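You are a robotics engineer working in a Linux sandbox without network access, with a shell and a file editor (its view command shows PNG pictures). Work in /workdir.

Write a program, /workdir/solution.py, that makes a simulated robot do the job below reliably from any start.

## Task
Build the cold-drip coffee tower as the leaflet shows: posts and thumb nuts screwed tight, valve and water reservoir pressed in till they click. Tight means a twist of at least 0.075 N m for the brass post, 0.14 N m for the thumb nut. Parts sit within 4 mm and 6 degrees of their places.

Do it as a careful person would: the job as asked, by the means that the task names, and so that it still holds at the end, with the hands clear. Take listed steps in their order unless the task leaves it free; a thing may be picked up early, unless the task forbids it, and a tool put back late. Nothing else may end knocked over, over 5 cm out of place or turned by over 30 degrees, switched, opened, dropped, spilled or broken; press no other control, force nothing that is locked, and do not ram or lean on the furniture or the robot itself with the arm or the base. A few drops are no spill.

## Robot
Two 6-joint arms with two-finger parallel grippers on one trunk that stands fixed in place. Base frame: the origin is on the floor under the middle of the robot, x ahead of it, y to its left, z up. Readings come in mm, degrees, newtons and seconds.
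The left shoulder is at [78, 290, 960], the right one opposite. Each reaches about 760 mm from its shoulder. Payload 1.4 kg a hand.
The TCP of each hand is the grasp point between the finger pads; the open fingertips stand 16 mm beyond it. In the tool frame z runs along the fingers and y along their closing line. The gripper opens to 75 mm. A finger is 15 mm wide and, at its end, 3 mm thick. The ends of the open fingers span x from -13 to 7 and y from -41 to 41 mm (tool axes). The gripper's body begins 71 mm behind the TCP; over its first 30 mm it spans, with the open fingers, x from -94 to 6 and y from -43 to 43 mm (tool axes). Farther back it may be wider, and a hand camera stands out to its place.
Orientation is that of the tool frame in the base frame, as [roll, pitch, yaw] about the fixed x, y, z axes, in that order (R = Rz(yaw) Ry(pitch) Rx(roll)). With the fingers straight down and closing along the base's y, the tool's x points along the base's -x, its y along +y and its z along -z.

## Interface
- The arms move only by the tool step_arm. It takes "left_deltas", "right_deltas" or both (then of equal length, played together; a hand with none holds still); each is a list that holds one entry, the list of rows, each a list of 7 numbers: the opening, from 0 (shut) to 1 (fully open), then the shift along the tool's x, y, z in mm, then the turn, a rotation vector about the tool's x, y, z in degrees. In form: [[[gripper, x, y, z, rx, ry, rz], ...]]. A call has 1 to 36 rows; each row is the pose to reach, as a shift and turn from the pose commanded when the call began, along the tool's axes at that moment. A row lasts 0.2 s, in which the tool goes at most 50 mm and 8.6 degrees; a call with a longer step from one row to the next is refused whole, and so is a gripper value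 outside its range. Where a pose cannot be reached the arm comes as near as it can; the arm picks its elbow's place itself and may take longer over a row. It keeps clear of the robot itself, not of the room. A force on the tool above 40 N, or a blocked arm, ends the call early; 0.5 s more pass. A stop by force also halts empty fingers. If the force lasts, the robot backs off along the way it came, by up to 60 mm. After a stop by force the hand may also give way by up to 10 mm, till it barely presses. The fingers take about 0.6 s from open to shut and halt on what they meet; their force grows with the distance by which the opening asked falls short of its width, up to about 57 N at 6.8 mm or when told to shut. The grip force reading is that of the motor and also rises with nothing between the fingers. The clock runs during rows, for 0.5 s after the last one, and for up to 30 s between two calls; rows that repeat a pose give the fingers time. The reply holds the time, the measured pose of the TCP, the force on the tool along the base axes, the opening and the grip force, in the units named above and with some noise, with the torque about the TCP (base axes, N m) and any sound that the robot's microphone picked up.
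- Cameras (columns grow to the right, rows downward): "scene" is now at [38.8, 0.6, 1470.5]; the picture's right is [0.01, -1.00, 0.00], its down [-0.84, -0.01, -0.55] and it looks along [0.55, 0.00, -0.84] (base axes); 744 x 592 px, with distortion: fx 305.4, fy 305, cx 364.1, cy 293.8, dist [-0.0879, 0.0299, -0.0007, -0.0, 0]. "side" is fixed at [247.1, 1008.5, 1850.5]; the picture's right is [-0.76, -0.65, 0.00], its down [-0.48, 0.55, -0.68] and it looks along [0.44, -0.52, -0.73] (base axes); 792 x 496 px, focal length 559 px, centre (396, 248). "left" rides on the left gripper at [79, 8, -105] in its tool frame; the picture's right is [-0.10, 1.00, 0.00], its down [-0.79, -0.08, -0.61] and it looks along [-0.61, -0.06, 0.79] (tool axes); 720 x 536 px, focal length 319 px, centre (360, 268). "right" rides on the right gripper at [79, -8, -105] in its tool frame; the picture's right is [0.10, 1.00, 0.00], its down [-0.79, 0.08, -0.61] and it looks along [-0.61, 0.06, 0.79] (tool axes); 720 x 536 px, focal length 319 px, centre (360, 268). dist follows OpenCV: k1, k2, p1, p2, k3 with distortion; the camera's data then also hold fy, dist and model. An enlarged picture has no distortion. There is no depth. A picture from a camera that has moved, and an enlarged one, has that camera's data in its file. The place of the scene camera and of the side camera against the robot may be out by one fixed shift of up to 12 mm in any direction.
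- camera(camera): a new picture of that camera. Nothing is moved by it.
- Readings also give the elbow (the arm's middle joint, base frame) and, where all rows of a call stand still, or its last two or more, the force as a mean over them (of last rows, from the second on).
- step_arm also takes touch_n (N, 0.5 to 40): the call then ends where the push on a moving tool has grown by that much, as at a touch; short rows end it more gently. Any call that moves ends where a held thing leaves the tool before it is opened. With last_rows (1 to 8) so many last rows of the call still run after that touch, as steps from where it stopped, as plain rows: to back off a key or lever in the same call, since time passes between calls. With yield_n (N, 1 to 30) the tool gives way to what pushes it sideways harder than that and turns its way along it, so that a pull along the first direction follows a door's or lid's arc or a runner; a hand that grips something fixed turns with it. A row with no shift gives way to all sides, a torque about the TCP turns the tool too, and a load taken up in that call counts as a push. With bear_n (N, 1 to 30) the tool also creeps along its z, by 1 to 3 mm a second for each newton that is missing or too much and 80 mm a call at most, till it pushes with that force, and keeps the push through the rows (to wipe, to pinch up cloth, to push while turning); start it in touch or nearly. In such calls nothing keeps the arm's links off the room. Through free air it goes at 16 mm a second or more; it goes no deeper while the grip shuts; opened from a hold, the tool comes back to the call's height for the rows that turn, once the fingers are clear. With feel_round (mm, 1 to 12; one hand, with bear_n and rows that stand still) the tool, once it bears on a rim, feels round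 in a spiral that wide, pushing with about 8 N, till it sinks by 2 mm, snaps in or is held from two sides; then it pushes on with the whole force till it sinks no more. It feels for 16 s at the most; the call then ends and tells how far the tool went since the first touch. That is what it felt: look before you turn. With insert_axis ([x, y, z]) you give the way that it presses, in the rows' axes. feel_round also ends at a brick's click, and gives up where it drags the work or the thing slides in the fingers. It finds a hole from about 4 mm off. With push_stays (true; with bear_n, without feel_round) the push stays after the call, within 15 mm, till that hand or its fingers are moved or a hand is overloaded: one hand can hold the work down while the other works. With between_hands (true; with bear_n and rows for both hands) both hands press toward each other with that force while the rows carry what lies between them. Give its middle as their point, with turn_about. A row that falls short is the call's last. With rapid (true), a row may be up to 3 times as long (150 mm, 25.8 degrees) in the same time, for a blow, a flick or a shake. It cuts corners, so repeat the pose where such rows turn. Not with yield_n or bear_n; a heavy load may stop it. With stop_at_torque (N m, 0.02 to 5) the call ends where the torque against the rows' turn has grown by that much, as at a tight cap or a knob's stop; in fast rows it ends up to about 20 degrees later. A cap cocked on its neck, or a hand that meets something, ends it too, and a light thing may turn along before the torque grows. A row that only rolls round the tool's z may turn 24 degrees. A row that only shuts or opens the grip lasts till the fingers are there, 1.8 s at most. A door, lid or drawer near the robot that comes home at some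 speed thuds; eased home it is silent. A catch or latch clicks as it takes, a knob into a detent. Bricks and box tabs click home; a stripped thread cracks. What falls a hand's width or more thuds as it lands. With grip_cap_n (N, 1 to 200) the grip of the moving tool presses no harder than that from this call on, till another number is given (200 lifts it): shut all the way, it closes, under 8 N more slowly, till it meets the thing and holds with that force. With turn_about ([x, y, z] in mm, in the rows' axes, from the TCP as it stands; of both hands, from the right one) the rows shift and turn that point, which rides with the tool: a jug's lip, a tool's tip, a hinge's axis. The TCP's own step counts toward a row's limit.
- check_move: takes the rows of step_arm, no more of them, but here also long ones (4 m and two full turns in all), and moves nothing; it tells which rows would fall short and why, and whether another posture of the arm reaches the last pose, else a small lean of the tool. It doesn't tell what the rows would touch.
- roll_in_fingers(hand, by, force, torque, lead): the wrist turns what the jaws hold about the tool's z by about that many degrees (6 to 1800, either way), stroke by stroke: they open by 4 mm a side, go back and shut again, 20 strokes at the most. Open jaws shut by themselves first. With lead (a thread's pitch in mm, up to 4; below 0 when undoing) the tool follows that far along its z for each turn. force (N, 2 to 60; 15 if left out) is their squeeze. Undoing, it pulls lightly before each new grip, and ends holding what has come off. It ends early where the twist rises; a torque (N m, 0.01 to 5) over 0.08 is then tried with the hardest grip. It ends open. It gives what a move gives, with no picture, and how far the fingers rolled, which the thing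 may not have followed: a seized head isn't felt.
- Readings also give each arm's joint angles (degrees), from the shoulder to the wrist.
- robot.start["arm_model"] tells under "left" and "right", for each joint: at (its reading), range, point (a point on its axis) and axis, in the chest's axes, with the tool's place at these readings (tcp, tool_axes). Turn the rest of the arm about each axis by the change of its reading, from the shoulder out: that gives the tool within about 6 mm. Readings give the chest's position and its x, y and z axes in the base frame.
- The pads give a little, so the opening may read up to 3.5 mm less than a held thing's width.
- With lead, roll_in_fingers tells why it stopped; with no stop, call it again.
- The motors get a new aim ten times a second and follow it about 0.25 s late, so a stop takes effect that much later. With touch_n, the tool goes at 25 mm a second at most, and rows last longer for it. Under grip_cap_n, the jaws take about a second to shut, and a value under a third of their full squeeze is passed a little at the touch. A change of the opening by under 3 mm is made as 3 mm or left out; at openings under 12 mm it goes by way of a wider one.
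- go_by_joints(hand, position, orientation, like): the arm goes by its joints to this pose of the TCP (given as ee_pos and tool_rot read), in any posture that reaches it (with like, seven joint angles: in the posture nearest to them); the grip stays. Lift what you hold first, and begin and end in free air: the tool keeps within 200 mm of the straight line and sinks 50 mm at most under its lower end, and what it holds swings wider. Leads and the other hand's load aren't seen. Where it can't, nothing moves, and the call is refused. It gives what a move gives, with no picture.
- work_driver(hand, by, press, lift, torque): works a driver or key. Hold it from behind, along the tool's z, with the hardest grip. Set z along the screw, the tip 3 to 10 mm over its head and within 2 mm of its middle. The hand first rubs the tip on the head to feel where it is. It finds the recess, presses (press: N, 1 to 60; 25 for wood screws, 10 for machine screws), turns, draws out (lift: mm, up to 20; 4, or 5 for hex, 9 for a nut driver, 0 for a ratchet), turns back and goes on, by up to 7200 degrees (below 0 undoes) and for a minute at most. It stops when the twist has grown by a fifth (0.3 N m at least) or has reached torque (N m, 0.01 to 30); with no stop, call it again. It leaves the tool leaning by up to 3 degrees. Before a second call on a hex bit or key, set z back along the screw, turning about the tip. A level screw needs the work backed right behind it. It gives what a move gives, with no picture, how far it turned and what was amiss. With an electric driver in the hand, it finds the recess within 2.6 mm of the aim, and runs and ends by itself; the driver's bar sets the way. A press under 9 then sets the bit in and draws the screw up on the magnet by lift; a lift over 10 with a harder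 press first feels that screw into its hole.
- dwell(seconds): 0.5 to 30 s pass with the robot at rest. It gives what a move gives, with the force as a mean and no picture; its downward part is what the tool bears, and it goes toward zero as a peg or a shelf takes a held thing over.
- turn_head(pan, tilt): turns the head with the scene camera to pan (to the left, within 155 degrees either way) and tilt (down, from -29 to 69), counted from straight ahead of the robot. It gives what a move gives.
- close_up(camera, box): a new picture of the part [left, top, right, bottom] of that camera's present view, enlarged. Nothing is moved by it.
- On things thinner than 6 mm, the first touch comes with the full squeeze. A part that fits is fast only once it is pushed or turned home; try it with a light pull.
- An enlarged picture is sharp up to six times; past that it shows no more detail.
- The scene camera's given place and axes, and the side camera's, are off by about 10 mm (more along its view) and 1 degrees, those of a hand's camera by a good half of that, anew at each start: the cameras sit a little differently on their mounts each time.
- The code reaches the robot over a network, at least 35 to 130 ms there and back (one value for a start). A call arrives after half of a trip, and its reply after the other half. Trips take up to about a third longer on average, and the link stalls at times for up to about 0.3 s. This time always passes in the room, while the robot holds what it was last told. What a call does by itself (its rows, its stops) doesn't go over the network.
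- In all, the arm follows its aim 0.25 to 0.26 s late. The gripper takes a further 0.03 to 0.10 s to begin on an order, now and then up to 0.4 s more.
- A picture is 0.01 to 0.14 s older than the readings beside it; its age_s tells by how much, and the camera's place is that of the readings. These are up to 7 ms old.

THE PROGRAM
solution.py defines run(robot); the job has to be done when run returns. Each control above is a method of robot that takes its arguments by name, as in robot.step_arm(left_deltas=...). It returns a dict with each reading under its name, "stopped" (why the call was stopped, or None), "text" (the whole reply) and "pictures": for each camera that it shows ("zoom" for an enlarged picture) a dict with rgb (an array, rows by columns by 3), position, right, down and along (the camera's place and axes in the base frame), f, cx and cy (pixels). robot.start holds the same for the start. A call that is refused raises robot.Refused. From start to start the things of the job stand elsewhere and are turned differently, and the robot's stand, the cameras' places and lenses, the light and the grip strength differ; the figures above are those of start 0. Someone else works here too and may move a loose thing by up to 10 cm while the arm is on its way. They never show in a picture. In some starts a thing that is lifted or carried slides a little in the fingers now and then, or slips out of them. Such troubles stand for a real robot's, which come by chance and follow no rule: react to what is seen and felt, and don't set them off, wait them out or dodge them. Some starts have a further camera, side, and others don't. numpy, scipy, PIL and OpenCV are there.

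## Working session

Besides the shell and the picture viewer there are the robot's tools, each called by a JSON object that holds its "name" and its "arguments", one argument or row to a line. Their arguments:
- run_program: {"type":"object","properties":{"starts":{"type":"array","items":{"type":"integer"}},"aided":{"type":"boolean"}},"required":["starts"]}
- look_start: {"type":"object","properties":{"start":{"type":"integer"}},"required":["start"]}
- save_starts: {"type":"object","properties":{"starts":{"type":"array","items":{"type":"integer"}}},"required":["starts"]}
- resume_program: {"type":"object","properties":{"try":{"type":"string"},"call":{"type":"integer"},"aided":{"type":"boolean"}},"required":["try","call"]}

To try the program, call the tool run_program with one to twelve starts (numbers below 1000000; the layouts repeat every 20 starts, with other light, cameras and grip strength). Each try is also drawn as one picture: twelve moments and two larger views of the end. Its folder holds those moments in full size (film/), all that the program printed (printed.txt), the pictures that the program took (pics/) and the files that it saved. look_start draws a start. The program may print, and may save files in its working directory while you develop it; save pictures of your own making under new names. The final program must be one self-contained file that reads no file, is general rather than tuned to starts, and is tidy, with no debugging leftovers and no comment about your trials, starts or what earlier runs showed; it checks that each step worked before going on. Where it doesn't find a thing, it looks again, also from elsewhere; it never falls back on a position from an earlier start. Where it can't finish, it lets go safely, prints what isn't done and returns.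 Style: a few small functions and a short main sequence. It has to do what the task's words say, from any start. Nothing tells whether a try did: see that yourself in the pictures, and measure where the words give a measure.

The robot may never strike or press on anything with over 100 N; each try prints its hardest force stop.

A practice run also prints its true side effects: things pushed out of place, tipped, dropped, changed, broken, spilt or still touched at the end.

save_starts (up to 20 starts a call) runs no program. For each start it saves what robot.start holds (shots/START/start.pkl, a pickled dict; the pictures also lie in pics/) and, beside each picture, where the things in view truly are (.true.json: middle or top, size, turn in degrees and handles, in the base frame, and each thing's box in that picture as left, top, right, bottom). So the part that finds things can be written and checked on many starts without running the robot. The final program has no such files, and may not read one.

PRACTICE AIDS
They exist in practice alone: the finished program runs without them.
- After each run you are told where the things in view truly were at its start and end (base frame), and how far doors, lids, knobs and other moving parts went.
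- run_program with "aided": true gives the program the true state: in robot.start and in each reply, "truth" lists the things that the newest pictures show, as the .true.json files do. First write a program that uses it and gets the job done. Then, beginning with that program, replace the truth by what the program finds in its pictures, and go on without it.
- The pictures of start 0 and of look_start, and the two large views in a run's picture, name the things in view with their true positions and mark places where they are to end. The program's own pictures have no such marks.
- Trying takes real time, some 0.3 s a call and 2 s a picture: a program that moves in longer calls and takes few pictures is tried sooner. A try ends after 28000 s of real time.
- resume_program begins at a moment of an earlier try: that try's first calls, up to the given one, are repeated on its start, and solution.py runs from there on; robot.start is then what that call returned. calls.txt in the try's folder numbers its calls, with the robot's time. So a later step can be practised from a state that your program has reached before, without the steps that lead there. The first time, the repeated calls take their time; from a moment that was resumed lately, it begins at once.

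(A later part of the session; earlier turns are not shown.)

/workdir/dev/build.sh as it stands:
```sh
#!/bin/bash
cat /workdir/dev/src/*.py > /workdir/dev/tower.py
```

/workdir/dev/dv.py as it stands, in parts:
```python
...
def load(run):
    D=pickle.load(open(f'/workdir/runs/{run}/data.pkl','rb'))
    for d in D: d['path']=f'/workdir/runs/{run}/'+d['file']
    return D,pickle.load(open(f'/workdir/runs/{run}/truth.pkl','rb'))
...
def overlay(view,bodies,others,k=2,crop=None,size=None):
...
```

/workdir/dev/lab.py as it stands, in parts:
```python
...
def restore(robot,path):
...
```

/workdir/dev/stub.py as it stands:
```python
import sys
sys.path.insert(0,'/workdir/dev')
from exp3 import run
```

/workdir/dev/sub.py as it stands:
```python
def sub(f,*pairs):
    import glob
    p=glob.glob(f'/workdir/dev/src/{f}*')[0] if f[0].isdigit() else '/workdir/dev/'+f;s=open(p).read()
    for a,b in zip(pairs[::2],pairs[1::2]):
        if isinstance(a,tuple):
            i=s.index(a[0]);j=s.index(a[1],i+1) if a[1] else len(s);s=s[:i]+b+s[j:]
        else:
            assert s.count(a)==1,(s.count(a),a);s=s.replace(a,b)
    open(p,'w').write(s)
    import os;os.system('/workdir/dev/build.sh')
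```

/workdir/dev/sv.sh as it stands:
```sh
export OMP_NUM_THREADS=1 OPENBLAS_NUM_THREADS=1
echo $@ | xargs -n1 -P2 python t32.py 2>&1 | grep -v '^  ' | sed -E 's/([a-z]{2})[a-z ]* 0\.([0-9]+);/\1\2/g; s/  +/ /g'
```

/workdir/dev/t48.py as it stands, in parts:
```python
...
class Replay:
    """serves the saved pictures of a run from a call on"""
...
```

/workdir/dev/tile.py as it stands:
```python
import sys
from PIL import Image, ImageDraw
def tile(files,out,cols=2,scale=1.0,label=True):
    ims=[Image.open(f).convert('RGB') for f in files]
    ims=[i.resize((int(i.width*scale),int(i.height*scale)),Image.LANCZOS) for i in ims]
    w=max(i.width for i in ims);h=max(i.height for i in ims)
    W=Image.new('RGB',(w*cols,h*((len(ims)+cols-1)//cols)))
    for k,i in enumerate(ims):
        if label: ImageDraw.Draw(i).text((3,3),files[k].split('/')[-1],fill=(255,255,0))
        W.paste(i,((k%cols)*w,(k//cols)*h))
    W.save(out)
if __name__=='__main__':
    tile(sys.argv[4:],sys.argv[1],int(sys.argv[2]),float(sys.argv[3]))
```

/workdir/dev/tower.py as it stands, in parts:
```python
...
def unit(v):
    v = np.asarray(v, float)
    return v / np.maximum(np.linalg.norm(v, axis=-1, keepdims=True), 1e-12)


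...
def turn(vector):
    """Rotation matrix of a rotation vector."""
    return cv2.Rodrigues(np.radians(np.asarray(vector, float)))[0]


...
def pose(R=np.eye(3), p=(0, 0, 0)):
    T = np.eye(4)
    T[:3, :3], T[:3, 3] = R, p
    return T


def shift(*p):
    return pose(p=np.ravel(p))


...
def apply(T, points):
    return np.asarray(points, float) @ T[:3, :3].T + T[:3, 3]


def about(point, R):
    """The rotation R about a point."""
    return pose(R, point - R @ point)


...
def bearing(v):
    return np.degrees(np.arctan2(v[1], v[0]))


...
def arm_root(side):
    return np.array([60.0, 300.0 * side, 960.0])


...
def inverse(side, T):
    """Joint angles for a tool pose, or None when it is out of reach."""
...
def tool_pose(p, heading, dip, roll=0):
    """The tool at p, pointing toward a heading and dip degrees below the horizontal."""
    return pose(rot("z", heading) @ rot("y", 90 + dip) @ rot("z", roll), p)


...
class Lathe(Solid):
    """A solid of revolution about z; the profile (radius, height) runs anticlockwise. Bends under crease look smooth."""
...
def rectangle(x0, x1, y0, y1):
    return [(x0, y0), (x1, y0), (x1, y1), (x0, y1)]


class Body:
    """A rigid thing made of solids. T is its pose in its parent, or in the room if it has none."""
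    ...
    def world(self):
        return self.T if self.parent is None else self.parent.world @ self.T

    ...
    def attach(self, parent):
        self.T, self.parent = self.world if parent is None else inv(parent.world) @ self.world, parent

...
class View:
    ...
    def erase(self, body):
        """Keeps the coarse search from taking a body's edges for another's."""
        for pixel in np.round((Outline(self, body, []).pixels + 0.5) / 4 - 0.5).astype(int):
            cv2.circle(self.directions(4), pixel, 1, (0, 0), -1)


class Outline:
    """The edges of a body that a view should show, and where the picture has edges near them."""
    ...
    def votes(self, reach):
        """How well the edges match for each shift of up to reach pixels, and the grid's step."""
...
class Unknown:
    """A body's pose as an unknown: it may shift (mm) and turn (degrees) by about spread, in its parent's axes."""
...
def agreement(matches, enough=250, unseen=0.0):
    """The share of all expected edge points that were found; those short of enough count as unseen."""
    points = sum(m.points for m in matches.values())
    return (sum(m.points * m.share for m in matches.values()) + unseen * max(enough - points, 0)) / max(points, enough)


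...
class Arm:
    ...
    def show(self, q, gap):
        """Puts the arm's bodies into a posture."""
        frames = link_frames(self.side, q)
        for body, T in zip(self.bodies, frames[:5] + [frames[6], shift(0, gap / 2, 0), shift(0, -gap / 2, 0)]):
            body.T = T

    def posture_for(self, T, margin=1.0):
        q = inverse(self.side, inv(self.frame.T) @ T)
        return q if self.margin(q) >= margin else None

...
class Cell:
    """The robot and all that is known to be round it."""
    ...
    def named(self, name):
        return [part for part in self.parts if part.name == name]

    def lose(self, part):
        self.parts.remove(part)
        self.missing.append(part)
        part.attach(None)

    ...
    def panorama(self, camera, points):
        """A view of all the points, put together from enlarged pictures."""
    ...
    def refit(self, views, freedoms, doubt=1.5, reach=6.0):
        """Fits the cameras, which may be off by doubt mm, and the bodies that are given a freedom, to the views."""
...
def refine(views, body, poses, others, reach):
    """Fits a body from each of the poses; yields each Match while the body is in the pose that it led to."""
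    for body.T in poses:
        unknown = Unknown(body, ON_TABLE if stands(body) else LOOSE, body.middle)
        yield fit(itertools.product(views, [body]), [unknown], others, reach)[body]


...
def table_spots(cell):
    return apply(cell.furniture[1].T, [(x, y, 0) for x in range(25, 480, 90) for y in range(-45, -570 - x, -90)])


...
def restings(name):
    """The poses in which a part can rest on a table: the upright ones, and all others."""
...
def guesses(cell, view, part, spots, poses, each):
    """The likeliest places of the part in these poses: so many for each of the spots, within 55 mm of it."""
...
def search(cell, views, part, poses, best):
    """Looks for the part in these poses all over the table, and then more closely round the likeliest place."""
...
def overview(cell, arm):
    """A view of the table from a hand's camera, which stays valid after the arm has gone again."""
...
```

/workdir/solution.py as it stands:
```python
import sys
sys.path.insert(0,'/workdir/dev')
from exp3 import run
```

View /tmp/a.jpg

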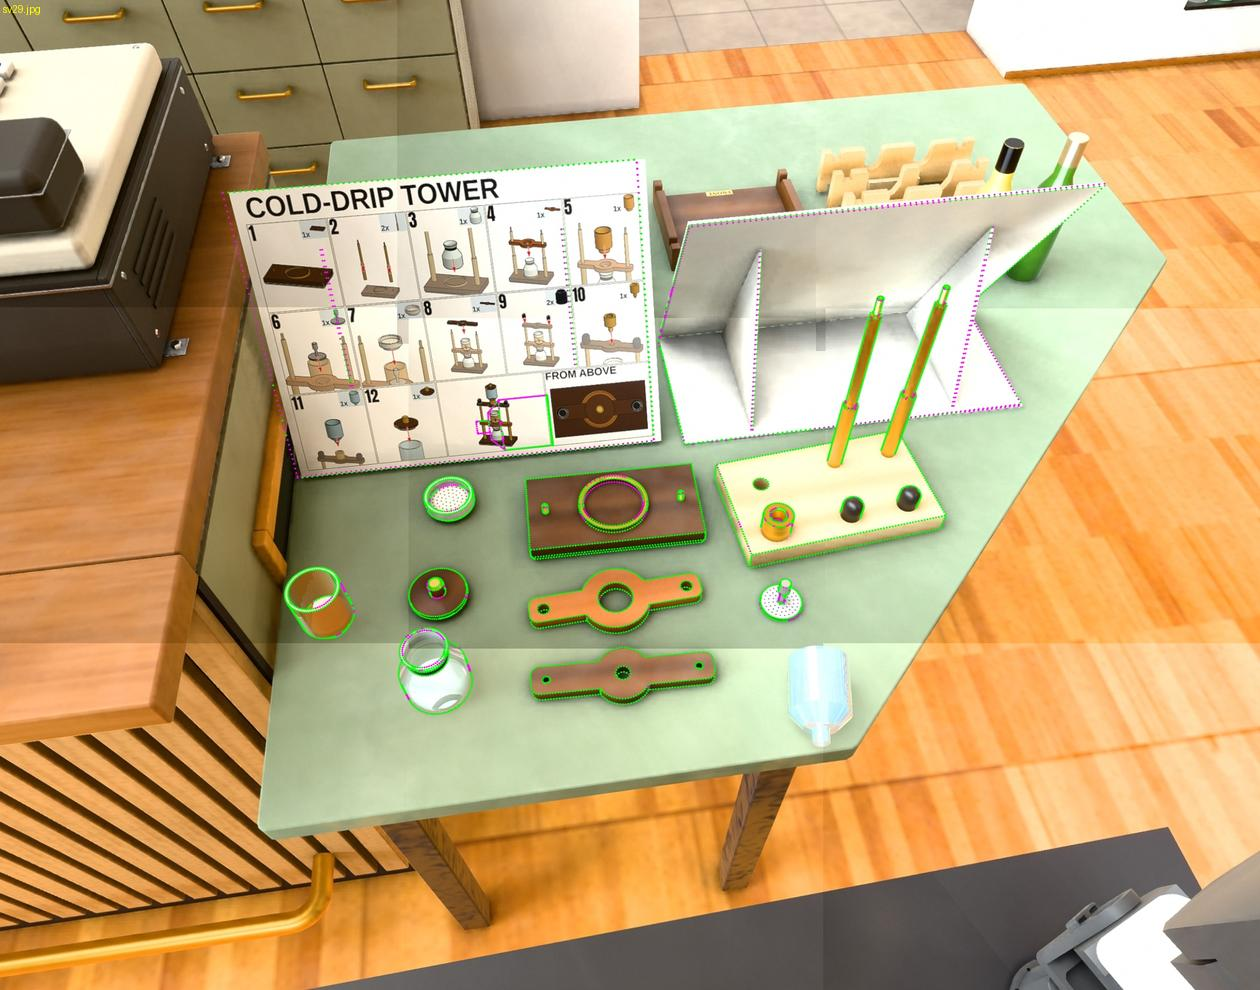

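```bash
cd /workdir/dev; sed -n 196,220p src/20_solids.py; bash sv.sh 29 32
```

```text
    def edges(self, eye, step):
        rows = []
        for solid in self.solids:
            T = self.world @ solid.at
            local = solid.edges(apply(inv(T), eye), step)
            rows.append(np.hstack([apply(T, local[:, :3]), local[:, 3:] @ T[:3, :3].T]))
        return np.vstack(rows)

    def hides(self, points, eye, margin):
        """Which of the points lie behind this body, grown by a margin, as seen from the eye."""
        hidden = np.zeros(len(points), bool)
        for solid in self.solids:
            back = inv(self.world @ solid.at)
            P = apply(back, points)
            ray = apply(back, eye) - P
            D = unit(ray) + 1e-9
            ends = (solid.box[:, None] + np.array([-1, 1])[:, None, None] * max(margin, 0) - P) / D
            t0, t1 = np.maximum(ends.min(0).max(1), 0), np.minimum(ends.max(0).min(1), length(ray) - 45)
            hit = np.flatnonzero((t1 > t0) & ~hidden)
            if len(hit):
                t = t0[hit, None] + (t1 - t0)[hit, None] * np.linspace(0.02, 0.99, 40) ** 1.3
                hidden[hit] = solid.distance(P[hit, None] + t[..., None] * D[hit, None]).min(1) < margin
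        return hidden


ba7 bl78 wi92 na92 po89 po88 fl69 ch8 fi76 sp85 nu78 nu75 va71 re58 co85 
29 101s missing [] [] dz -1.3 rot [-0.06 0.04 0.9 ] menu [ 95. 217.] [ 510. -214. -1.] [ 496. -667. -180.]
ba74 bl84 wi92 na9 po85 po84 fl66 ch83 fi79 sp91 nu83 nu81 va85 re69 co83 
32 111s missing [] [] dz -1.0 rot [-0.05 0.02 -0.58] menu [ 95. 216.] [ 511. -216. -2.] [ 495. -668. 180.]
```

```bash
cd /workdir; cp dev/tower.py dev/tower_v5.py; cmp dev/stub.py solution.py
```

```text
(no output)
```

{"name": "run_program", "arguments": {
  "starts": [66,69,76,77,78,79]
}}

```text
start 66: the program ran to its end; ended at 1766 s after 1021 calls; force stops 0; side effects: none; picture: runs/035_start66/film.png
truly, at the start (base frame, mm): drip tower base middle [628.0, -3.0, 755.0], turned -102.0 degrees; wide-holed shelf middle [519.0, 37.0, 746.0], turned -103.0 degrees; narrow-holed shelf middle [441.0, 69.0, 746.0], turned -101.0 degrees; coffee flask middle [585.0, 184.0, 777.0], turned -15.0 degrees; amber brewing chamber middle [680.0, 169.0, 773.0], turned -141.0 degrees; steel filter middle [393.0, -108.0, 759.0], turned -37.0 degrees; drip spreader middle [492.0, 266.0, 749.0], turned -18.0 degrees; reservoir cover middle [643.0, 285.0, 754.0], turned 170.0 degrees; brass post middle [575.0, -259.0, 876.0], turned -84.0 degrees; thumb nut middle [500.0, -257.0, 776.0], turned -84.0 degrees; brass post middle [582.0, -324.0, 876.0], turned -84.0 degrees; thumb nut middle [507.0, -322.0, 776.0], turned -84.0 degrees; drip valve middle [355.0, 63.0, 756.0], turned 49.0 degrees; water reservoir middle [462.0, -29.0, 771.0], turned -136.0 degrees; parts block middle [538.0, -243.0, 757.0], turned -84.0 degrees
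truly, at the end (base frame, mm): drip tower base middle [626.0, -2.0, 755.0], turned -101.0 degrees; wide-holed shelf middle [626.0, -1.0, 856.0], turned -101.0 degrees; narrow-holed shelf middle [626.0, -1.0, 971.0], turned -101.0 degrees; coffee flask middle [626.0, -2.0, 797.0], turned -20.0 degrees; amber brewing chamber middle [626.0, -2.0, 879.0], turned -153.0 degrees; steel filter middle [627.0, -2.0, 885.0], turned -19.0 degrees; drip spreader middle [627.0, -2.0, 915.0], turned -37.0 degrees; reservoir cover middle [626.0, -1.0, 1081.0], turned 110.0 degrees; brass post middle [640.0, 72.0, 872.0], turned -67.0 degrees; thumb nut middle [640.0, 72.0, 989.0], turned -80.0 degrees; brass post middle [613.0, -75.0, 872.0], turned -64.0 degrees; thumb nut middle [613.0, -75.0, 989.0], turned -73.0 degrees; drip valve middle [626.0, -1.0, 979.0], turned 160.0 degrees; water reservoir middle [626.0, -1.0, 1031.0], turned -172.0 degrees
base 0.75; block 0.85; wide shelf 0.77; narrow shelf 0.88; post 0.93; post 0.92; flask 0.67; chamber 0.71; filter 0.78; spreader 0.92; nut 0.81; nut 0.8; valve 0.9; reservoir 0.92; cover 0.83; step0@48 w416 The post is screwed down, with a twist of 0.24 N m.
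step1@170 w739 The post is screwed down, with a twist of 0.22 N m.
step2@283 w1059 step3@322 w1124 step4@414 w1305 step5@457 w1383 step6@502 w1455 step7@541 w1522 step8@607 w1647 The nut is screwed down, with a twist of 0.23 N m.
step9@730 w2333 The nut is screwed down, with a twist of 0.29 N m.
step10@844 w2992 [901] heard snap
step11@903 w3126 [958] heard snap
step12@960 w3267 The tower is built.

start 69: the program ran to its end; ended at 1920 s after 1147 calls; force stops 0; side effects: none; picture: runs/035_start69/film.png
truly, at the start (base frame, mm): drip tower base middle [619.0, -89.0, 755.0], turned -93.0 degrees; wide-holed shelf middle [504.0, -72.0, 746.0], turned -89.0 degrees; narrow-holed shelf middle [417.0, -65.0, 746.0], turned -94.0 degrees; coffee flask middle [441.0, 114.0, 777.0], turned -158.0 degrees; amber brewing chamber middle [531.0, 219.0, 773.0], turned 77.0 degrees; steel filter middle [473.0, -241.0, 759.0], turned -154.0 degrees; drip spreader middle [667.0, 90.0, 749.0], turned -176.0 degrees; reservoir cover middle [544.0, 109.0, 754.0], turned 130.0 degrees; brass post middle [630.0, -344.0, 876.0], turned -87.0 degrees; thumb nut middle [555.0, -338.0, 776.0], turned -87.0 degrees; brass post middle [634.0, -409.0, 876.0], turned -87.0 degrees; thumb nut middle [558.0, -403.0, 776.0], turned -87.0 degrees; drip valve middle [550.0, -253.0, 766.0], turned -87.0 degrees; water reservoir middle [346.0, -238.0, 769.0], turned -105.0 degrees; menu stand middle [426.0, 495.0, 1006.0], turned -100.0 degrees
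truly, at the end (base frame, mm): drip tower base middle [617.0, -90.0, 755.0], turned -94.0 degrees; wide-holed shelf middle [617.0, -89.0, 856.0], turned -94.0 degrees; narrow-holed shelf middle [617.0, -89.0, 971.0], turned -95.0 degrees; coffee flask middle [618.0, -90.0, 797.0], turned 162.0 degrees; amber brewing chamber middle [619.0, -90.0, 879.0], turned 46.0 degrees; steel filter middle [618.0, -91.0, 885.0], turned -151.0 degrees; drip spreader middle [618.0, -90.0, 915.0], turned 155.0 degrees; reservoir cover middle [618.0, -89.0, 1081.0], turned -11.0 degrees; brass post middle [622.0, -15.0, 872.0], turned -56.0 degrees; thumb nut middle [622.0, -15.0, 989.0], turned -74.0 degrees; brass post middle [611.0, -164.0, 872.0], turned -67.0 degrees; thumb nut middle [611.0, -164.0, 989.0], turned -94.0 degrees; drip valve middle [617.0, -89.0, 979.0], turned -84.0 degrees; water reservoir middle [617.0, -89.0, 1031.0], turned -165.0 degrees; menu stand middle [426.0, 495.0, 1006.0], turned -100.0 degrees
truly, parts that move: till key seven slides from 0 (shut) to 4 (open) mm: -0 at the start, -0 to -0 on the way, -0 at the end
base 0.72; block 0.8; wide shelf 0.92; narrow shelf 0.92; post 0.89; post 0.89; flask 0.67; chamber 0.8; filter 0.78; spreader 0.81; nut 0.78; nut 0.76; valve 0.69; reservoir 0.57; cover 0.84; step0@50 w404 The post is screwed down, with a twist of 0.11 N m.
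step1@158 w692 The post is screwed down, with a twist of 0.17 N m.
step2@277 w1001 step3@317 w1077 step4@401 w1227 step5@454 w1321 step6@497 w1396 Trying the spreader again: the spreader had to be laid better first.
step7@563 w1516 step8@648 w1678 The nut is screwed down, with a twist of 0.21 N m.
step9@769 w2352 The nut is screwed down, with a twist of 0.31 N m.
step10@885 w3011 [1000] heard snap
step11@1002 w3249 [1075] heard snap
step12@1077 w3425 The tower is built.

start 76: the program ran to its end; ended at 1760 s after 1002 calls; force stops 0; side effects: none; picture: runs/035_start76/film.png
truly, at the start (base frame, mm): drip tower base middle [607.0, 26.0, 755.0], turned -102.0 degrees; wide-holed shelf middle [500.0, 77.0, 746.0], turned -107.0 degrees; narrow-holed shelf middle [381.0, 74.0, 746.0], turned -102.0 degrees; coffee flask middle [440.0, 328.0, 777.0], turned 120.0 degrees; amber brewing chamber middle [412.0, 211.0, 773.0], turned -17.0 degrees; steel filter middle [360.0, -125.0, 759.0], turned -22.0 degrees; drip spreader middle [577.0, 216.0, 749.0], turned 4.0 degrees; reservoir cover middle [595.0, 313.0, 754.0], turned 80.0 degrees; brass post middle [540.0, -236.0, 876.0], turned -95.0 degrees; thumb nut middle [466.0, -219.0, 776.0], turned -95.0 degrees; brass post middle [534.0, -301.0, 876.0], turned -95.0 degrees; thumb nut middle [460.0, -284.0, 776.0], turned -95.0 degrees; drip valve middle [360.0, -48.0, 756.0], turned 116.0 degrees; water reservoir middle [321.0, 108.0, 769.0], turned 158.0 degrees; parts block middle [507.0, -213.0, 757.0], turned -95.0 degrees
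truly, at the end (base frame, mm): drip tower base middle [607.0, 26.0, 755.0], turned -102.0 degrees; wide-holed shelf middle [608.0, 26.0, 856.0], turned -102.0 degrees; narrow-holed shelf middle [608.0, 26.0, 971.0], turned -102.0 degrees; coffee flask middle [608.0, 25.0, 797.0], turned 90.0 degrees; amber brewing chamber middle [609.0, 27.0, 879.0], turned -28.0 degrees; steel filter middle [608.0, 27.0, 885.0], turned -2.0 degrees; drip spreader middle [610.0, 27.0, 915.0], turned -16.0 degrees; reservoir cover middle [608.0, 26.0, 1081.0], turned 21.0 degrees; brass post middle [623.0, 99.0, 872.0], turned -65.0 degrees; thumb nut middle [623.0, 99.0, 989.0], turned -75.0 degrees; brass post middle [592.0, -47.0, 872.0], turned -65.0 degrees; thumb nut middle [592.0, -47.0, 989.0], turned -110.0 degrees; drip valve middle [608.0, 26.0, 979.0], turned -153.0 degrees; water reservoir middle [608.0, 26.0, 1031.0], turned 145.0 degrees
base 0.71; block 0.79; wide shelf 0.9; narrow shelf 0.9; post 0.92; post 0.92; flask 0.64; chamber 0.82; filter 0.76; spreader 0.86; nut 0.77; nut 0.73; valve 0.9; reservoir 0.75; cover 0.79; step0@49 w423 The post is screwed down, with a twist of 0.13 N m.
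step1@155 w702 The post is screwed down, with a twist of 0.24 N m.
step2@267 w1017 step3@305 w1077 step4@393 w1235 step5@451 w1337 step6@496 w1412 step7@535 w1477 step8@597 w1599 The nut is screwed down, with a twist of 0.23 N m.
step9@709 w2234 The nut is screwed down, with a twist of 0.34 N m.
step10@828 w2935 [881] heard snap
step11@883 w3057 [938] heard snap
step12@940 w3194 The tower is built.

start 77: the program ran to its end; ended at 1783 s after 1029 calls; force stops 0; side effects: none; picture: runs/035_start77/film.png
truly, at the start (base frame, mm): drip tower base middle [566.0, -63.0, 755.0], turned -89.0 degrees; wide-holed shelf middle [436.0, -68.0, 746.0], turned -105.0 degrees; narrow-holed shelf middle [321.0, -43.0, 746.0], turned -100.0 degrees; coffee flask middle [330.0, 136.0, 777.0], turned 80.0 degrees; amber brewing chamber middle [333.0, 222.0, 773.0], turned -168.0 degrees; steel filter middle [397.0, -199.0, 759.0], turned 178.0 degrees; drip spreader middle [532.0, 141.0, 749.0], turned -20.0 degrees; reservoir cover middle [441.0, 130.0, 754.0], turned -113.0 degrees; brass post middle [543.0, -319.0, 876.0], turned -92.0 degrees; thumb nut middle [468.0, -306.0, 776.0], turned -92.0 degrees; brass post middle [540.0, -384.0, 876.0], turned -92.0 degrees; thumb nut middle [465.0, -371.0, 776.0], turned -92.0 degrees; drip valve middle [595.0, -225.0, 756.0], turned -97.0 degrees; water reservoir middle [311.0, -244.0, 769.0], turned -176.0 degrees; parts block middle [509.0, -298.0, 757.0], turned -92.0 degrees
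truly, at the end (base frame, mm): drip tower base middle [566.0, -63.0, 755.0], turned -89.0 degrees; wide-holed shelf middle [567.0, -63.0, 856.0], turned -89.0 degrees; narrow-holed shelf middle [566.0, -62.0, 971.0], turned 91.0 degrees; coffee flask middle [567.0, -62.0, 797.0], turned 39.0 degrees; amber brewing chamber middle [567.0, -62.0, 879.0], turned 149.0 degrees; steel filter middle [568.0, -62.0, 885.0], turned -172.0 degrees; drip spreader middle [568.0, -62.0, 915.0], turned -30.0 degrees; reservoir cover middle [566.0, -61.0, 1081.0], turned -132.0 degrees; brass post middle [564.0, 12.0, 872.0], turned -63.0 degrees; thumb nut middle [564.0, 12.0, 989.0], turned -91.0 degrees; brass post middle [568.0, -138.0, 872.0], turned -61.0 degrees; thumb nut middle [568.0, -138.0, 989.0], turned -81.0 degrees; drip valve middle [566.0, -62.0, 979.0], turned 61.0 degrees; water reservoir middle [566.0, -62.0, 1031.0], turned -156.0 degrees; menu stand middle [361.0, 517.0, 1006.0], turned -100.0 degrees
truly, parts that move: till key seven slides from 0 (shut) to 4 (open) mm: -0 at the start, -0 to -0 on the way, -0 at the end; till espresso key slides from 0 (shut) to 4 (open) mm: -0 at the start, -0 to -0 on the way, -0 at the end
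base 0.74; block 0.85; wide shelf 0.92; narrow shelf 0.91; post 0.83; post 0.82; flask 0.72; chamber 0.81; filter 0.77; spreader 0.87; nut 0.78; nut 0.76; valve 0.85; reservoir 0.64; cover 0.83; step0@50 w407 The post is screwed down, with a twist of 0.32 N m.
step1@159 w705 The post is screwed down, with a twist of 0.22 N m.
step2@282 w1021 step3@331 w1092 step4@419 w1263 step5@464 w1340 step6@509 w1418 step7@547 w1485 step8@613 w1614 The nut is screwed down, with a twist of 0.28 N m.
step9@728 w2315 The nut is screwed down, with a twist of 0.37 N m.
step10@841 w3023 [923] heard snap
step11@925 w3235 [974] heard snap
step12@976 w3358 The tower is built.

start 78: the program ran to its end; ended at 2755 s after 1208 calls; force stops 0; side effects: none; picture: runs/035_start78/film.png
truly, at the start (base frame, mm): drip tower base middle [525.0, 89.0, 755.0], turned -97.0 degrees; wide-holed shelf middle [411.0, 45.0, 746.0], turned -89.0 degrees; narrow-holed shelf middle [308.0, 55.0, 746.0], turned 76.0 degrees; coffee flask middle [380.0, 205.0, 777.0], turned -165.0 degrees; amber brewing chamber middle [273.0, 302.0, 773.0], turned -41.0 degrees; steel filter middle [327.0, -149.0, 759.0], turned 5.0 degrees; drip spreader middle [417.0, 319.0, 749.0], turned 149.0 degrees; reservoir cover middle [537.0, 259.0, 754.0], turned -15.0 degrees; brass post middle [539.0, -231.0, 876.0], turned -86.0 degrees; thumb nut middle [463.0, -226.0, 776.0], turned -85.0 degrees; brass post middle [544.0, -295.0, 876.0], turned -86.0 degrees; thumb nut middle [468.0, -291.0, 776.0], turned -86.0 degrees; drip valve middle [524.0, -57.0, 756.0], turned 81.0 degrees; water reservoir middle [522.0, -142.0, 792.0], turned -86.0 degrees; parts block middle [502.0, -213.0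, 757.0], turned -86.0 degrees
truly, at the end (base frame, mm): drip tower base middle [524.0, 89.0, 755.0], turned -97.0 degrees; wide-holed shelf middle [525.0, 90.0, 856.0], turned -97.0 degrees; narrow-holed shelf middle [524.0, 90.0, 971.0], turned 83.0 degrees; coffee flask middle [525.0, 89.0, 797.0], turned -174.0 degrees; amber brewing chamber middle [525.0, 91.0, 879.0], turned -89.0 degrees; steel filter middle [525.0, 90.0, 885.0], turned 34.0 degrees; drip spreader middle [526.0, 91.0, 915.0], turned 140.0 degrees; reservoir cover middle [537.0, 259.0, 754.0], turned -15.0 degrees; brass post middle [533.0, 164.0, 872.0], turned -44.0 degrees; thumb nut middle [533.0, 164.0, 989.0], turned -62.0 degrees; brass post middle [515.0, 15.0, 872.0], turned -51.0 degrees; thumb nut middle [515.0, 15.0, 989.0], turned -72.0 degrees; drip valve middle [524.0, 90.0, 979.0], turned 17.0 degrees; water reservoir middle [507.0, -191.0, 793.0], turned -16.0 degrees; menu stand middle [305.0, 614.0, 1006.0], turned -97.0 degrees
truly, parts that move: till key seven slides from 0 (shut) to 4 (open) mm: -0 at the start, -0 to -0 on the way, -0 at the end
ir 0.77; cover 0.81; step0@49 w378 The post is screwed down, with a twist of 0.21 N m.
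step1@167 w673 The post is screwed down, with a twist of 0.13 N m.
step2@274 w1001 step3@320 w1082 step4@407 w1244 step5@451 w1326 step6@494 w1397 Trying the spreader again: the spreader is not where it was expected.
spreader 0.88; step7@544 w1487 [560] STOPPED stopped in row 6 (left hand): the held thing left the tool; the commanded pose is now the measured one
Trying the narrow shelf again: the left arm was stopped: stopped in row 6 (left hand): the held thing left the tool; the commanded pose is now the measured one.
narrow shelf 0.55; step8@650 w1696 The nut is screwed down, with a twist of 0.31 N m.
step9@771 w2327 The nut is screwed down, with a twist of 0.33 N m.
step10@876 w2991 [948] heard snap
step11@950 w3177 [970] STOPPED stopped in row 5 (left hand): the held thing left the tool; the commanded pose is now the measured one
Trying the reservoir again: the left arm was stopped: stopped in row 5 (left hand): the held thing left the tool; the commanded pose is now the measured one.
reservoir 0.4; reservoir 0.28; reservoir 0.23; Trying the reservoir again: the reservoir is nowhere to be seen.
reservoir 0.4; reservoir 0.26; reservoir 0.24; Trying the reservoir again: the reservoir is nowhere to be seen.
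reservoir 0.41; reservoir 0.41; Trying the reservoir again: the reservoir is not where it was expected.
reservoir 0.39; reservoir 0.29; reservoir 0.23; Trying the reservoir again: the reservoir is nowhere to be seen.
reservoir 0.41; reservoir 0.31; reservoir 0.24; Trying the reservoir again: the reservoir is nowhere to be seen.
reservoir 0.4; reservoir 0.3; reservoir 0.25; Trying the reservoir again: the reservoir is nowhere to be seen.
reservoir 0.41; reservoir 0.3; reservoir 0.26; Trying the reservoir again: the reservoir is nowhere to be seen.
reservoir 0.39; reservoir 0.36; Trying the reservoir again: the reservoir is not where it was expected.
reservoir 0.39; reservoir 0.3; Trying the reservoir again: the left hand did not get its grip.
reservoir 0.41; reservoir 0.32; Trying the reservoir again: the right hand did not get its grip.
reservoir 0.41; reservoir 0.41; Trying the reservoir again: the left hand did not get its grip.
reservoir 0.41; reservoir 0.32; Trying the reservoir again: the right hand did not get its grip.
Trying the reservoir again: the right hand did not get its grip.
Stopping, as the reservoir could not be mounted. Not done: reservoir, cover.

start 79: the program ran to its end; ended at 2018 s after 1192 calls; force stops 0; side effects: none; picture: runs/035_start79/film.png
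truly, at the start (base frame, mm): drip tower base middle [596.0, 32.0, 755.0], turned -99.0 degrees; wide-holed shelf middle [492.0, 54.0, 746.0], turned -103.0 degrees; narrow-holed shelf middle [364.0, 97.0, 746.0], turned -106.0 degrees; coffee flask middle [414.0, 284.0, 777.0], turned 38.0 degrees; amber brewing chamber middle [429.0, 409.0, 773.0], turned 58.0 degrees; steel filter middle [344.0, -96.0, 759.0], turned 33.0 degrees; drip spreader middle [582.0, 249.0, 749.0], turned -124.0 degrees; reservoir cover middle [659.0, 176.0, 754.0], turned -42.0 degrees; brass post middle [562.0, -228.0, 876.0], turned -101.0 degrees; thumb nut middle [491.0, -204.0, 776.0], turned -101.0 degrees; brass post middle [549.0, -292.0, 876.0], turned -101.0 degrees; thumb nut middle [478.0, -267.0, 776.0], turned -101.0 degrees; drip valve middle [422.0, -125.0, 756.0], turned 75.0 degrees; water reservoir middle [410.0, 38.0, 768.0], turned -51.0 degrees; parts block middle [532.0, -202.0, 757.0], turned -101.0 degrees
truly, at the end (base frame, mm): drip tower base middle [596.0, 32.0, 755.0], turned -99.0 degrees; wide-holed shelf middle [596.0, 32.0, 856.0], turned -99.0 degrees; narrow-holed shelf middle [595.0, 32.0, 971.0], turned -99.0 degrees; coffee flask middle [597.0, 32.0, 797.0], turned 18.0 degrees; amber brewing chamber middle [596.0, 33.0, 879.0], turned -52.0 degrees; steel filter middle [596.0, 32.0, 885.0], turned 53.0 degrees; drip spreader middle [597.0, 33.0, 915.0], turned -145.0 degrees; reservoir cover middle [595.0, 32.0, 1081.0], turned -52.0 degrees; brass post middle [607.0, 106.0, 872.0], turned -70.0 degrees; thumb nut middle [607.0, 106.0, 989.0], turned -91.0 degrees; brass post middle [584.0, -42.0, 872.0], turned -70.0 degrees; thumb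 nut middle [584.0, -42.0, 989.0], turned -93.0 degrees; drip valve middle [595.0, 32.0, 979.0], turned -146.0 degrees; water reservoir middle [595.0, 32.0, 1031.0], turned -116.0 degrees
base 0.75; block 0.84; wide shelf 0.82; narrow shelf 0.9; post 0.92; post 0.9; flask 0.67; chamber 0.66; filter 0.74; spreader 0.89; nut 0.81; nut 0.78; valve 0.95; reservoir 0.67; cover 0.84; step0@48 w418 The post is screwed down, with a twist of 0.23 N m.
step1@166 w746 The post is screwed down, with a twist of 0.24 N m.
step2@293 w1087 step3@339 w1159 step4@449 w1378 step5@492 w1453 step6@537 w1528 step7@588 w1614 step8@648 w1717 The nut is screwed down, with a twist of 0.22 N m.
step9@772 w2441 [860] STOPPED stopped in row 31 (right hand): the held thing left the tool; the commanded pose is now the measured one
Trying the nut again: the right arm was stopped: stopped in row 31 (right hand): the held thing left the tool; the commanded pose is now the measured one.
The nut is screwed down, with a twist of 0.41 N m.
step10@922 w3167 [1057] heard snap
step11@1059 w3450 [1115] heard snap
step12@1117 w3576 The tower is built.
```

```bash
cd /workdir/dev; R=../runs/035_start78; grep "TROUBLE\|PLAN" $R/moves.txt | sed -n 7,26p | cut -c1-170; ls $R/v05[0-9]*s0.jpg $R/v09[5-9]*s0.jpg; python tile.py /tmp/a.jpg 2 0.45 $(ls $R/v05[5-7]*s0.jpg $R/v09[5-8]*s0.jpg | head -4)
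```

```text
502 ## PLAN spreader 0.1s [('left', 3, 54, 20, 45)]
507 ## TROUBLE the spreader is not where it was expected ['do_step', 'mount', 'set_in', 'fetch', 'pick', 'sight']
514 ## PLAN spreader 0.0s [('left', 2, 54, 20, 45)]
552 ## PLAN narrow shelf 2.4s [('left', 4, 30, 19, 90), ('right', 4, 12, 6, 0)]
562 ## TROUBLE the left arm was stopped: stopped in row 6 (left hand): the held thing left the tool; the commanded pose is now the measured one ['comes_up', 'glide', 'fol
563 ## TROUBLE the narrow shelf has slipped out of the fingers ['do_step', 'do_step', 'stand_back', 'still_holds', 'step', 'step']
571 ## PLAN narrow shelf 2.5s [('left', 4, 30, 19, 90), ('right', 4, 12, 6, 0)]
659 ## PLAN nut 0.1s [('left', 4, 21.8, 19, 45)]
780 ## PLAN nut 0.1s [('right', 3, 21.8, 19, 45)]
885 ## PLAN valve 16.2s [('left', 23, 26, 35, 0), ('right', 3, 32, 40, 20)]
959 ## PLAN reservoir 0.1s [('left', 4, 58, 56, 45)]
972 ## TROUBLE the left arm was stopped: stopped in row 5 (left hand): the held thing left the tool; the commanded pose is now the measured one ['set_in', 'travel', 'foll
973 ## TROUBLE the reservoir has slipped out of the fingers ['do_step', 'do_step', 'stand_back', 'still_holds', 'step', 'step']
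993 ## TROUBLE the reservoir is nowhere to be seen ['run', 'run', 'run', 'do_step', 'do_step', 'choose']
1011 ## TROUBLE the reservoir is nowhere to be seen ['run', 'run', 'run', 'do_step', 'do_step', 'choose']
1017 ## TROUBLE the left arm cannot reach that far ['run', 'do_step', 'do_step', 'review', 'overview', 'travel']
1017 ## PLAN reservoir 0.5s [('left', 11, 58, 56, 45)]
1022 ## TROUBLE the reservoir is not where it was expected ['do_step', 'mount', 'set_in', 'fetch', 'pick', 'sight']
1041 ## TROUBLE the reservoir is nowhere to be seen ['run', 'run', 'run', 'do_step', 'do_step', 'choose']
1059 ## TROUBLE the reservoir is nowhere to be seen ['run', 'run', 'run', 'do_step', 'do_step', 'choose']
../runs/035_start78/v0502s0.jpg
../runs/035_start78/v0514s0.jpg
../runs/035_start78/v0552s0.jpg
../runs/035_start78/v0571s0.jpg
../runs/035_start78/v0959s0.jpg
../runs/035_start78/v0981s0.jpg
../runs/035_start78/v0999s0.jpg
```

View /tmp/a.jpg

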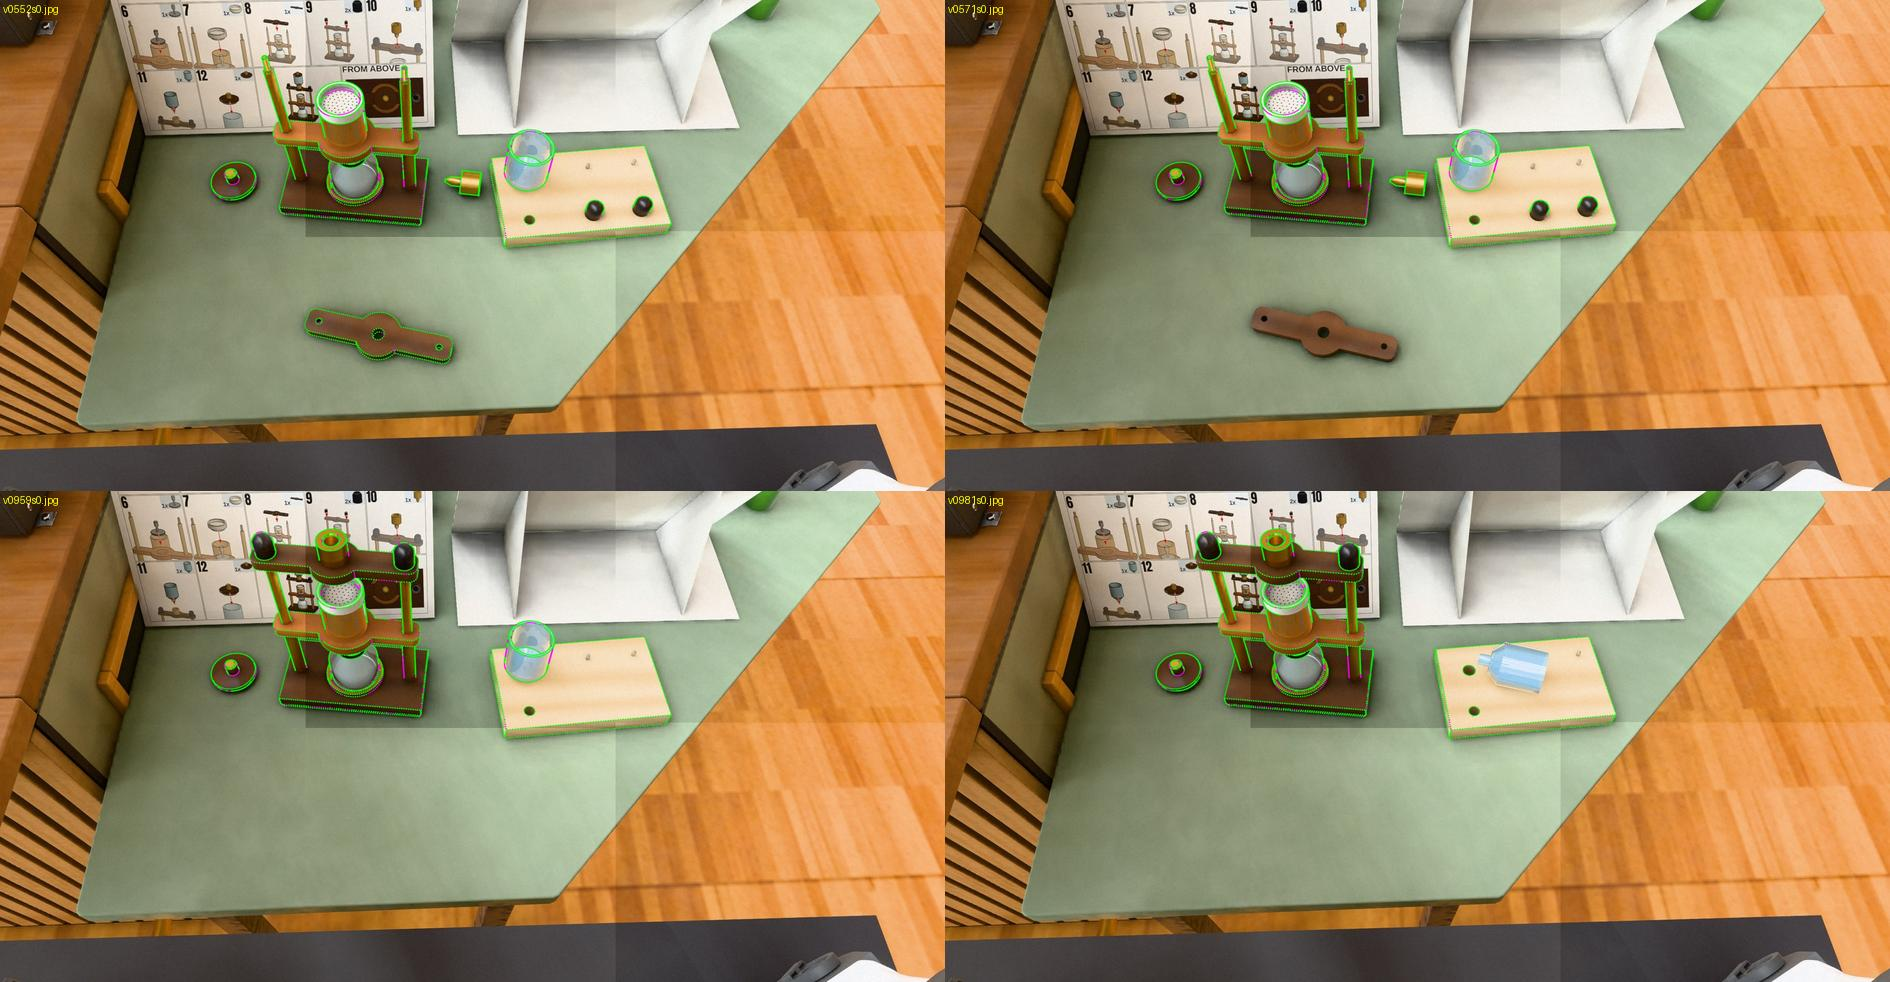

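```bash
cd /workdir/dev; export OMP_NUM_THREADS=1 OPENBLAS_NUM_THREADS=1; sed -n 150,181p src/20_solids.py; grep -n "stands(\|refine(\|jiggled(\|\.lose(" src/*; cat t48.py | head -20; awk '$1>=974 && $1<=994' ../runs/035_start78/calls.txt | cut -c1-150
```

```text
    a = np.radians(np.linspace(a0, a1, int(abs(a1 - a0) / 7.5) + 2))
    return np.c_[x + r * np.cos(a), y + r * np.sin(a)]


def rectangle(x0, x1, y0, y1):
    return [(x0, y0), (x1, y0), (x1, y1), (x0, y1)]


class Body:
    """A rigid thing made of solids. T is its pose in its parent, or in the room if it has none."""

    def __init__(self, name, solids=(), T=None, parent=None):
        self.name, self.solids, self.T, self.parent = name, list(solids), T, parent

    @property
    def world(self):
        return self.T if self.parent is None else self.parent.world @ self.T

    @property
    def middle(self):
        solid = self.solids[0]
        return apply(self.world @ solid.at, solid.box.mean(0))

    def at(self, T):
        return Body(self.name, self.solids, T)

    def chain(self):
        return [self] + (self.parent.chain() if self.parent else [])

    def attach(self, parent):
        self.T, self.parent = self.world if parent is None else inv(parent.world) @ self.world, parent

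src/60_survey.py:15:        unknowns = [Unknown(body, [60, 60, *(ON_TABLE if stands(body) else LOOSE)[2:]], body.middle) for body in bodies]
src/60_survey.py:40:def stands(body):
src/60_survey.py:44:def refine(views, body, poses, others, reach):
src/60_survey.py:47:        unknown = Unknown(body, ON_TABLE if stands(body) else LOOSE, body.middle)
src/60_survey.py:51:def jiggled(part, count, size):
src/60_survey.py:64:        body.T = max(((m.share, body.T) for m in refine([view], body, poses, cell.parts, 10)), key=first)[1]
src/60_survey.py:123:    for match in refine(views, part, poses, cell.movables + cell.furniture[2:], 4):
src/60_survey.py:134:            found = max([found, *rate(cell, views, part, jiggled(part.at(found[1]), 10, size))], key=first)
src/60_survey.py:200:            cell.lose(part)
src/70_handling.py:353:            cell.lose(arm.held)
from lab import *
import json,glob,lab
lab.note=lambda *a:None
class Replay:
    """serves the saved pictures of a run from a call on"""
    Refused=Exception
    def __init__(s,d,n): s.d=d;s.n=n;s.files=sorted(glob.glob(d+'/pics/*_zoom.png'),key=lambda p:int(os.path.basename(p).split('_')[0]))
    def close_up(s,**k):
        p=s.files[s.n];s.n+=1;j=json.load(open(p[:-3]+'json'));j['rgb']=cv2.imread(p)[...,::-1]
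        return dict(pictures=dict(zoom=j))
def step_view(d,k):
    """cell at the start of step k and the review panorama"""
    d='/workdir/runs/'+d;cell=restore(Replay(d,0),f'{d}/step{k}.pkl');calls=[l.split()[-1] for l in open(d+'/calls.txt')]
    cell.robot.n=calls[:N[0]].count('close_up')
    for a in cell.arms: a.posture=PARKED;a.show(PARKED,75)
    return cell,cell.panorama(cell.head,table_spots(cell))
if __name__=='__main__':
    tiles=[]
    for d,ks,kk in (('031_start52',(0,4,5),6),('030_start50',(0,3),3),('030_start45',(0,),3)):
        T=restore(None,f'/workdir/runs/{d}/step{kk}.pkl').named('reservoir')[0].T
974 1742.7 s step_arm
975 1745.2 s step_arm
976 1745.2 s close_up
977 1745.4 s close_up
978 1745.5 s close_up
979 1745.6 s close_up
980 1745.7 s close_up
981 1745.8 s close_up
982 1772.4 s step_arm
983 1772.5 s close_up
984 1772.7 s close_up
985 1772.8 s close_up
986 1772.9 s close_up
987 1776.4 s step_arm
988 1809.2 s step_arm
989 1809.3 s close_up
990 1809.4 s close_up
991 1809.5 s close_up
992 1809.6 s close_up
993 1813.5 s step_arm
994 1843.6 s close_up
```

```bash
cd /workdir/dev; export OMP_NUM_THREADS=1 OPENBLAS_NUM_THREADS=1; cat > /tmp/e.py <<'E'
import sys;sys.path.insert(0,'.')
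from sub import sub
sub('60','''ON_TABLE, LOOSE = np.array([8, 8, 0.05, 0.02, 0.02, 6]), np.array([8, 8, 0.3, 1, 1, 10])
''','',
'''def level_head(''','''def leeway(body, tumbled=False):
    """How far (mm and degrees) a body may be from a guessed pose; unless it has tumbled, it keeps to the table."""
    stands = body.T[2, 2] > 0.99 and body.name not in CLICKS
    return [8, 8, 8, 10, 10, 10] if tumbled else [8, 8, 0.05, 0.02, 0.02, 6] if stands else [8, 8, 0.3, 1, 1, 10]


def level_head(''',
'*(ON_TABLE if stands(body) else LOOSE)[2:]','*leeway(body)[2:]',
('def stands(body)','def furnish'),'''def refine(views, body, poses, others, reach, tumbled=False):
    """Fits a body from each of the poses; yields each Match while the body is in the pose that it led to."""
    for body.T in poses:
        yield fit(itertools.product(views, [body]), [Unknown(body, leeway(body, tumbled), body.middle)], others, reach)[body]


def jiggled(part, size, tumbled):
    """Poses near the part's own."""
    moves = DICE.normal(0, size, (10, 6)) * (1, 1, tumbled, tumbled, tumbled, 1)
    return [shift(move[:3]) @ about(part.middle, turn(move[3:])) @ part.T for move in moves]


''',
'def rate(cell, views, part, poses):','def rate(cell, views, part, poses, tumbled):',
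'cell.movables + cell.furniture[2:], 4):','cell.movables + cell.furniture[2:], 4, tumbled):',
'def settle(cell, views, part, poses, best):','def settle(cell, views, part, poses, best, tumbled=False):',
'rate(cell, views, part, poses), first)','rate(cell, views, part, poses, tumbled), first)',
'jiggled(part.at(found[1]), 10, size))]','jiggled(part.at(found[1]), size, tumbled), tumbled)]',
'def locate(','''def triangulated(view, views, part):
    """Of the poses that look like the part's own in one view, that which suits the other views best, and how well."""
    start, middle, trials = part.T, part.middle, []
    ray = unit(view.camera.world[:3, 3] - middle)
    hinge = unit(np.cross(ray, start[:3, 2 if part.name in PINCHES else 0]))
    for rise, tilt in itertools.product(range(-40, 260, 12), range(-15, 16, 5) if part.name in LONG else [0]):
        part.T = shift(rise * ray) @ about(middle, turn(tilt * hinge)) @ start
        outlines = [Outline(other, part, []) for other in views]
        trials.append((sum(o.votes(6 * np.median(o.scale))[0].max() for o in outlines if len(o) > 30) - rise / 1000, part.T))
    return max(trials, key=first)


def search_anyhow(cell, view, views, part, best):
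    """Looks for the part at any height and tilt, round the places where one of the views shows something like it."""
    likely = guesses(cell, view, part, table_spots(cell), sum(restings(part.name), []), 1)[:5]
    spots = np.reshape([part.at(T).middle for T in likely], (-1, 3))
    attitudes = [pose(rot("z", yaw) @ rot("y", tilt)) @ shift(-part.solids[0].box.mean(0))
                 for tilt in range(0, 181, 18) for yaw in range(0, 360, 4 if part.name in LONG else 18)]
    found = [triangulated(view, views, part) for _ in refine([view], part, guesses(cell, view, part, spots, attitudes, 4), [], 4, True)]
    return settle(cell, views, part, [T for _, T in heapq.nlargest(10, found, first)], best, True)


def locate(''',
'''        best = search(cell, views, part, poses, best)
''','''        best = search(cell, views, part, poses, best)
    for view in views if views[1:] else ():
        best = search_anyhow(cell, view, views, part, best) if best[0] < SURE else best
''',
('''    for arm, enough in ((None, SEEN)''',''),'''    find_missing(cell, views, SURE)
    for arm in cell.arms:
        with contextlib.suppress(NoWay):
            views += [overview(cell, arm)] if cell.missing and not arm.held else []
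    find_missing(cell, views, cell.strictness)


''',
'def review(','''def find_missing(cell, views, enough):
    for view, part in itertools.product(views, cell.parts if cell.missing else ()):
        view.erase(part)
    for part in list(cell.missing):
        locate(cell, views, part, enough)


def review(''',
('''    middle = apply(cell.furniture[1].T, (220''','''    postures = (arm.posture_for(T, 6) for T in tools)'''),'''    aims = apply(cell.furniture[1].T, DICE.normal((220, -330 + 110 * arm.side, 0), (40, 40, 0), (8, 3)))
    tools = (tool_pose(aim, bearing(aim - arm_root(arm.side)), dip) @ shift(-CAMERA_IN_TOOL - distance * unit([-0.4, 0, 1]))
             for aim in aims for distance in (480, 420, 360) for dip in range(75, 30, -10))
''')
sub('25','WEIGHTS = {','LONG = ("post", "wide shelf", "narrow shelf")\nWEIGHTS = {',
'''arc(-75, -40, 7.1)], 0, BLOCK_TOP)],''','''arc(-75, -40, 7.1)], 0, BLOCK_TOP),
              *(Lathe(rectangle(0, 2.6, 0, 10), shift(x, 35, BLOCK_TOP)) for x in (20, 85))],''')
sub('45','''        part.attach(None)

''','''        part.T, part.parent = None if part.parent else part.T, None

''')
E
python /tmp/e.py; cat > t65.py <<'E'
from t56 import *
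d='/workdir/runs/035_start78';L=pickle.load(open(d+'/log.pkl','rb'));calls=[l.split()[-1] for l in open(d+'/calls.txt')]
cell=restore(Replay(d,0),d+'/step11.pkl');Cell.refit=lab._refit
p=cell.named('reservoir')[0];p.parent=cell.base;cell.lose(p)
def goto(n):
    cell.robot.n=calls[:n-1].count('close_up')
    for a in cell.arms:
        e=[x for x in L if x['arm']==a.name and x['n']<n][-1];a.frame.T=a.root;a.gap=e['gap'];a.posture=inverse(a.side,inv(a.root)@e['hand']);a.show(a.posture,a.gap)
goto(976);V=[cell.panorama(cell.head,table_spots(cell))]
for n,a in zip((983,989),cell.arms):
    goto(n);v=cell.panorama(a.camera,table_spots(cell));print(agreement(cell.refit([v],{},3,10)));v.camera=Body('still',T=a.camera.world);V.append(v)
goto(994);t=time.time();find_missing(cell,V,.45);print(time.time()-t,p.middle,p.T[:3,2])
for i,v in enumerate(V): cv2.imwrite(f'/tmp/f_{i}.jpg',overlay(v,cell.parts,cell.parts,1))
E
rm /tmp/f_*; python t65.py; python tile.py /tmp/a.jpg 2 0.65 /tmp/f_[12].jpg
```

```text
0.7926031549229824
0.6678849601920265
reservoir 0.74; 76.979647397995 [ 509.95 -193.5   793.26] [-0.29 -0.96  0.  ]
```

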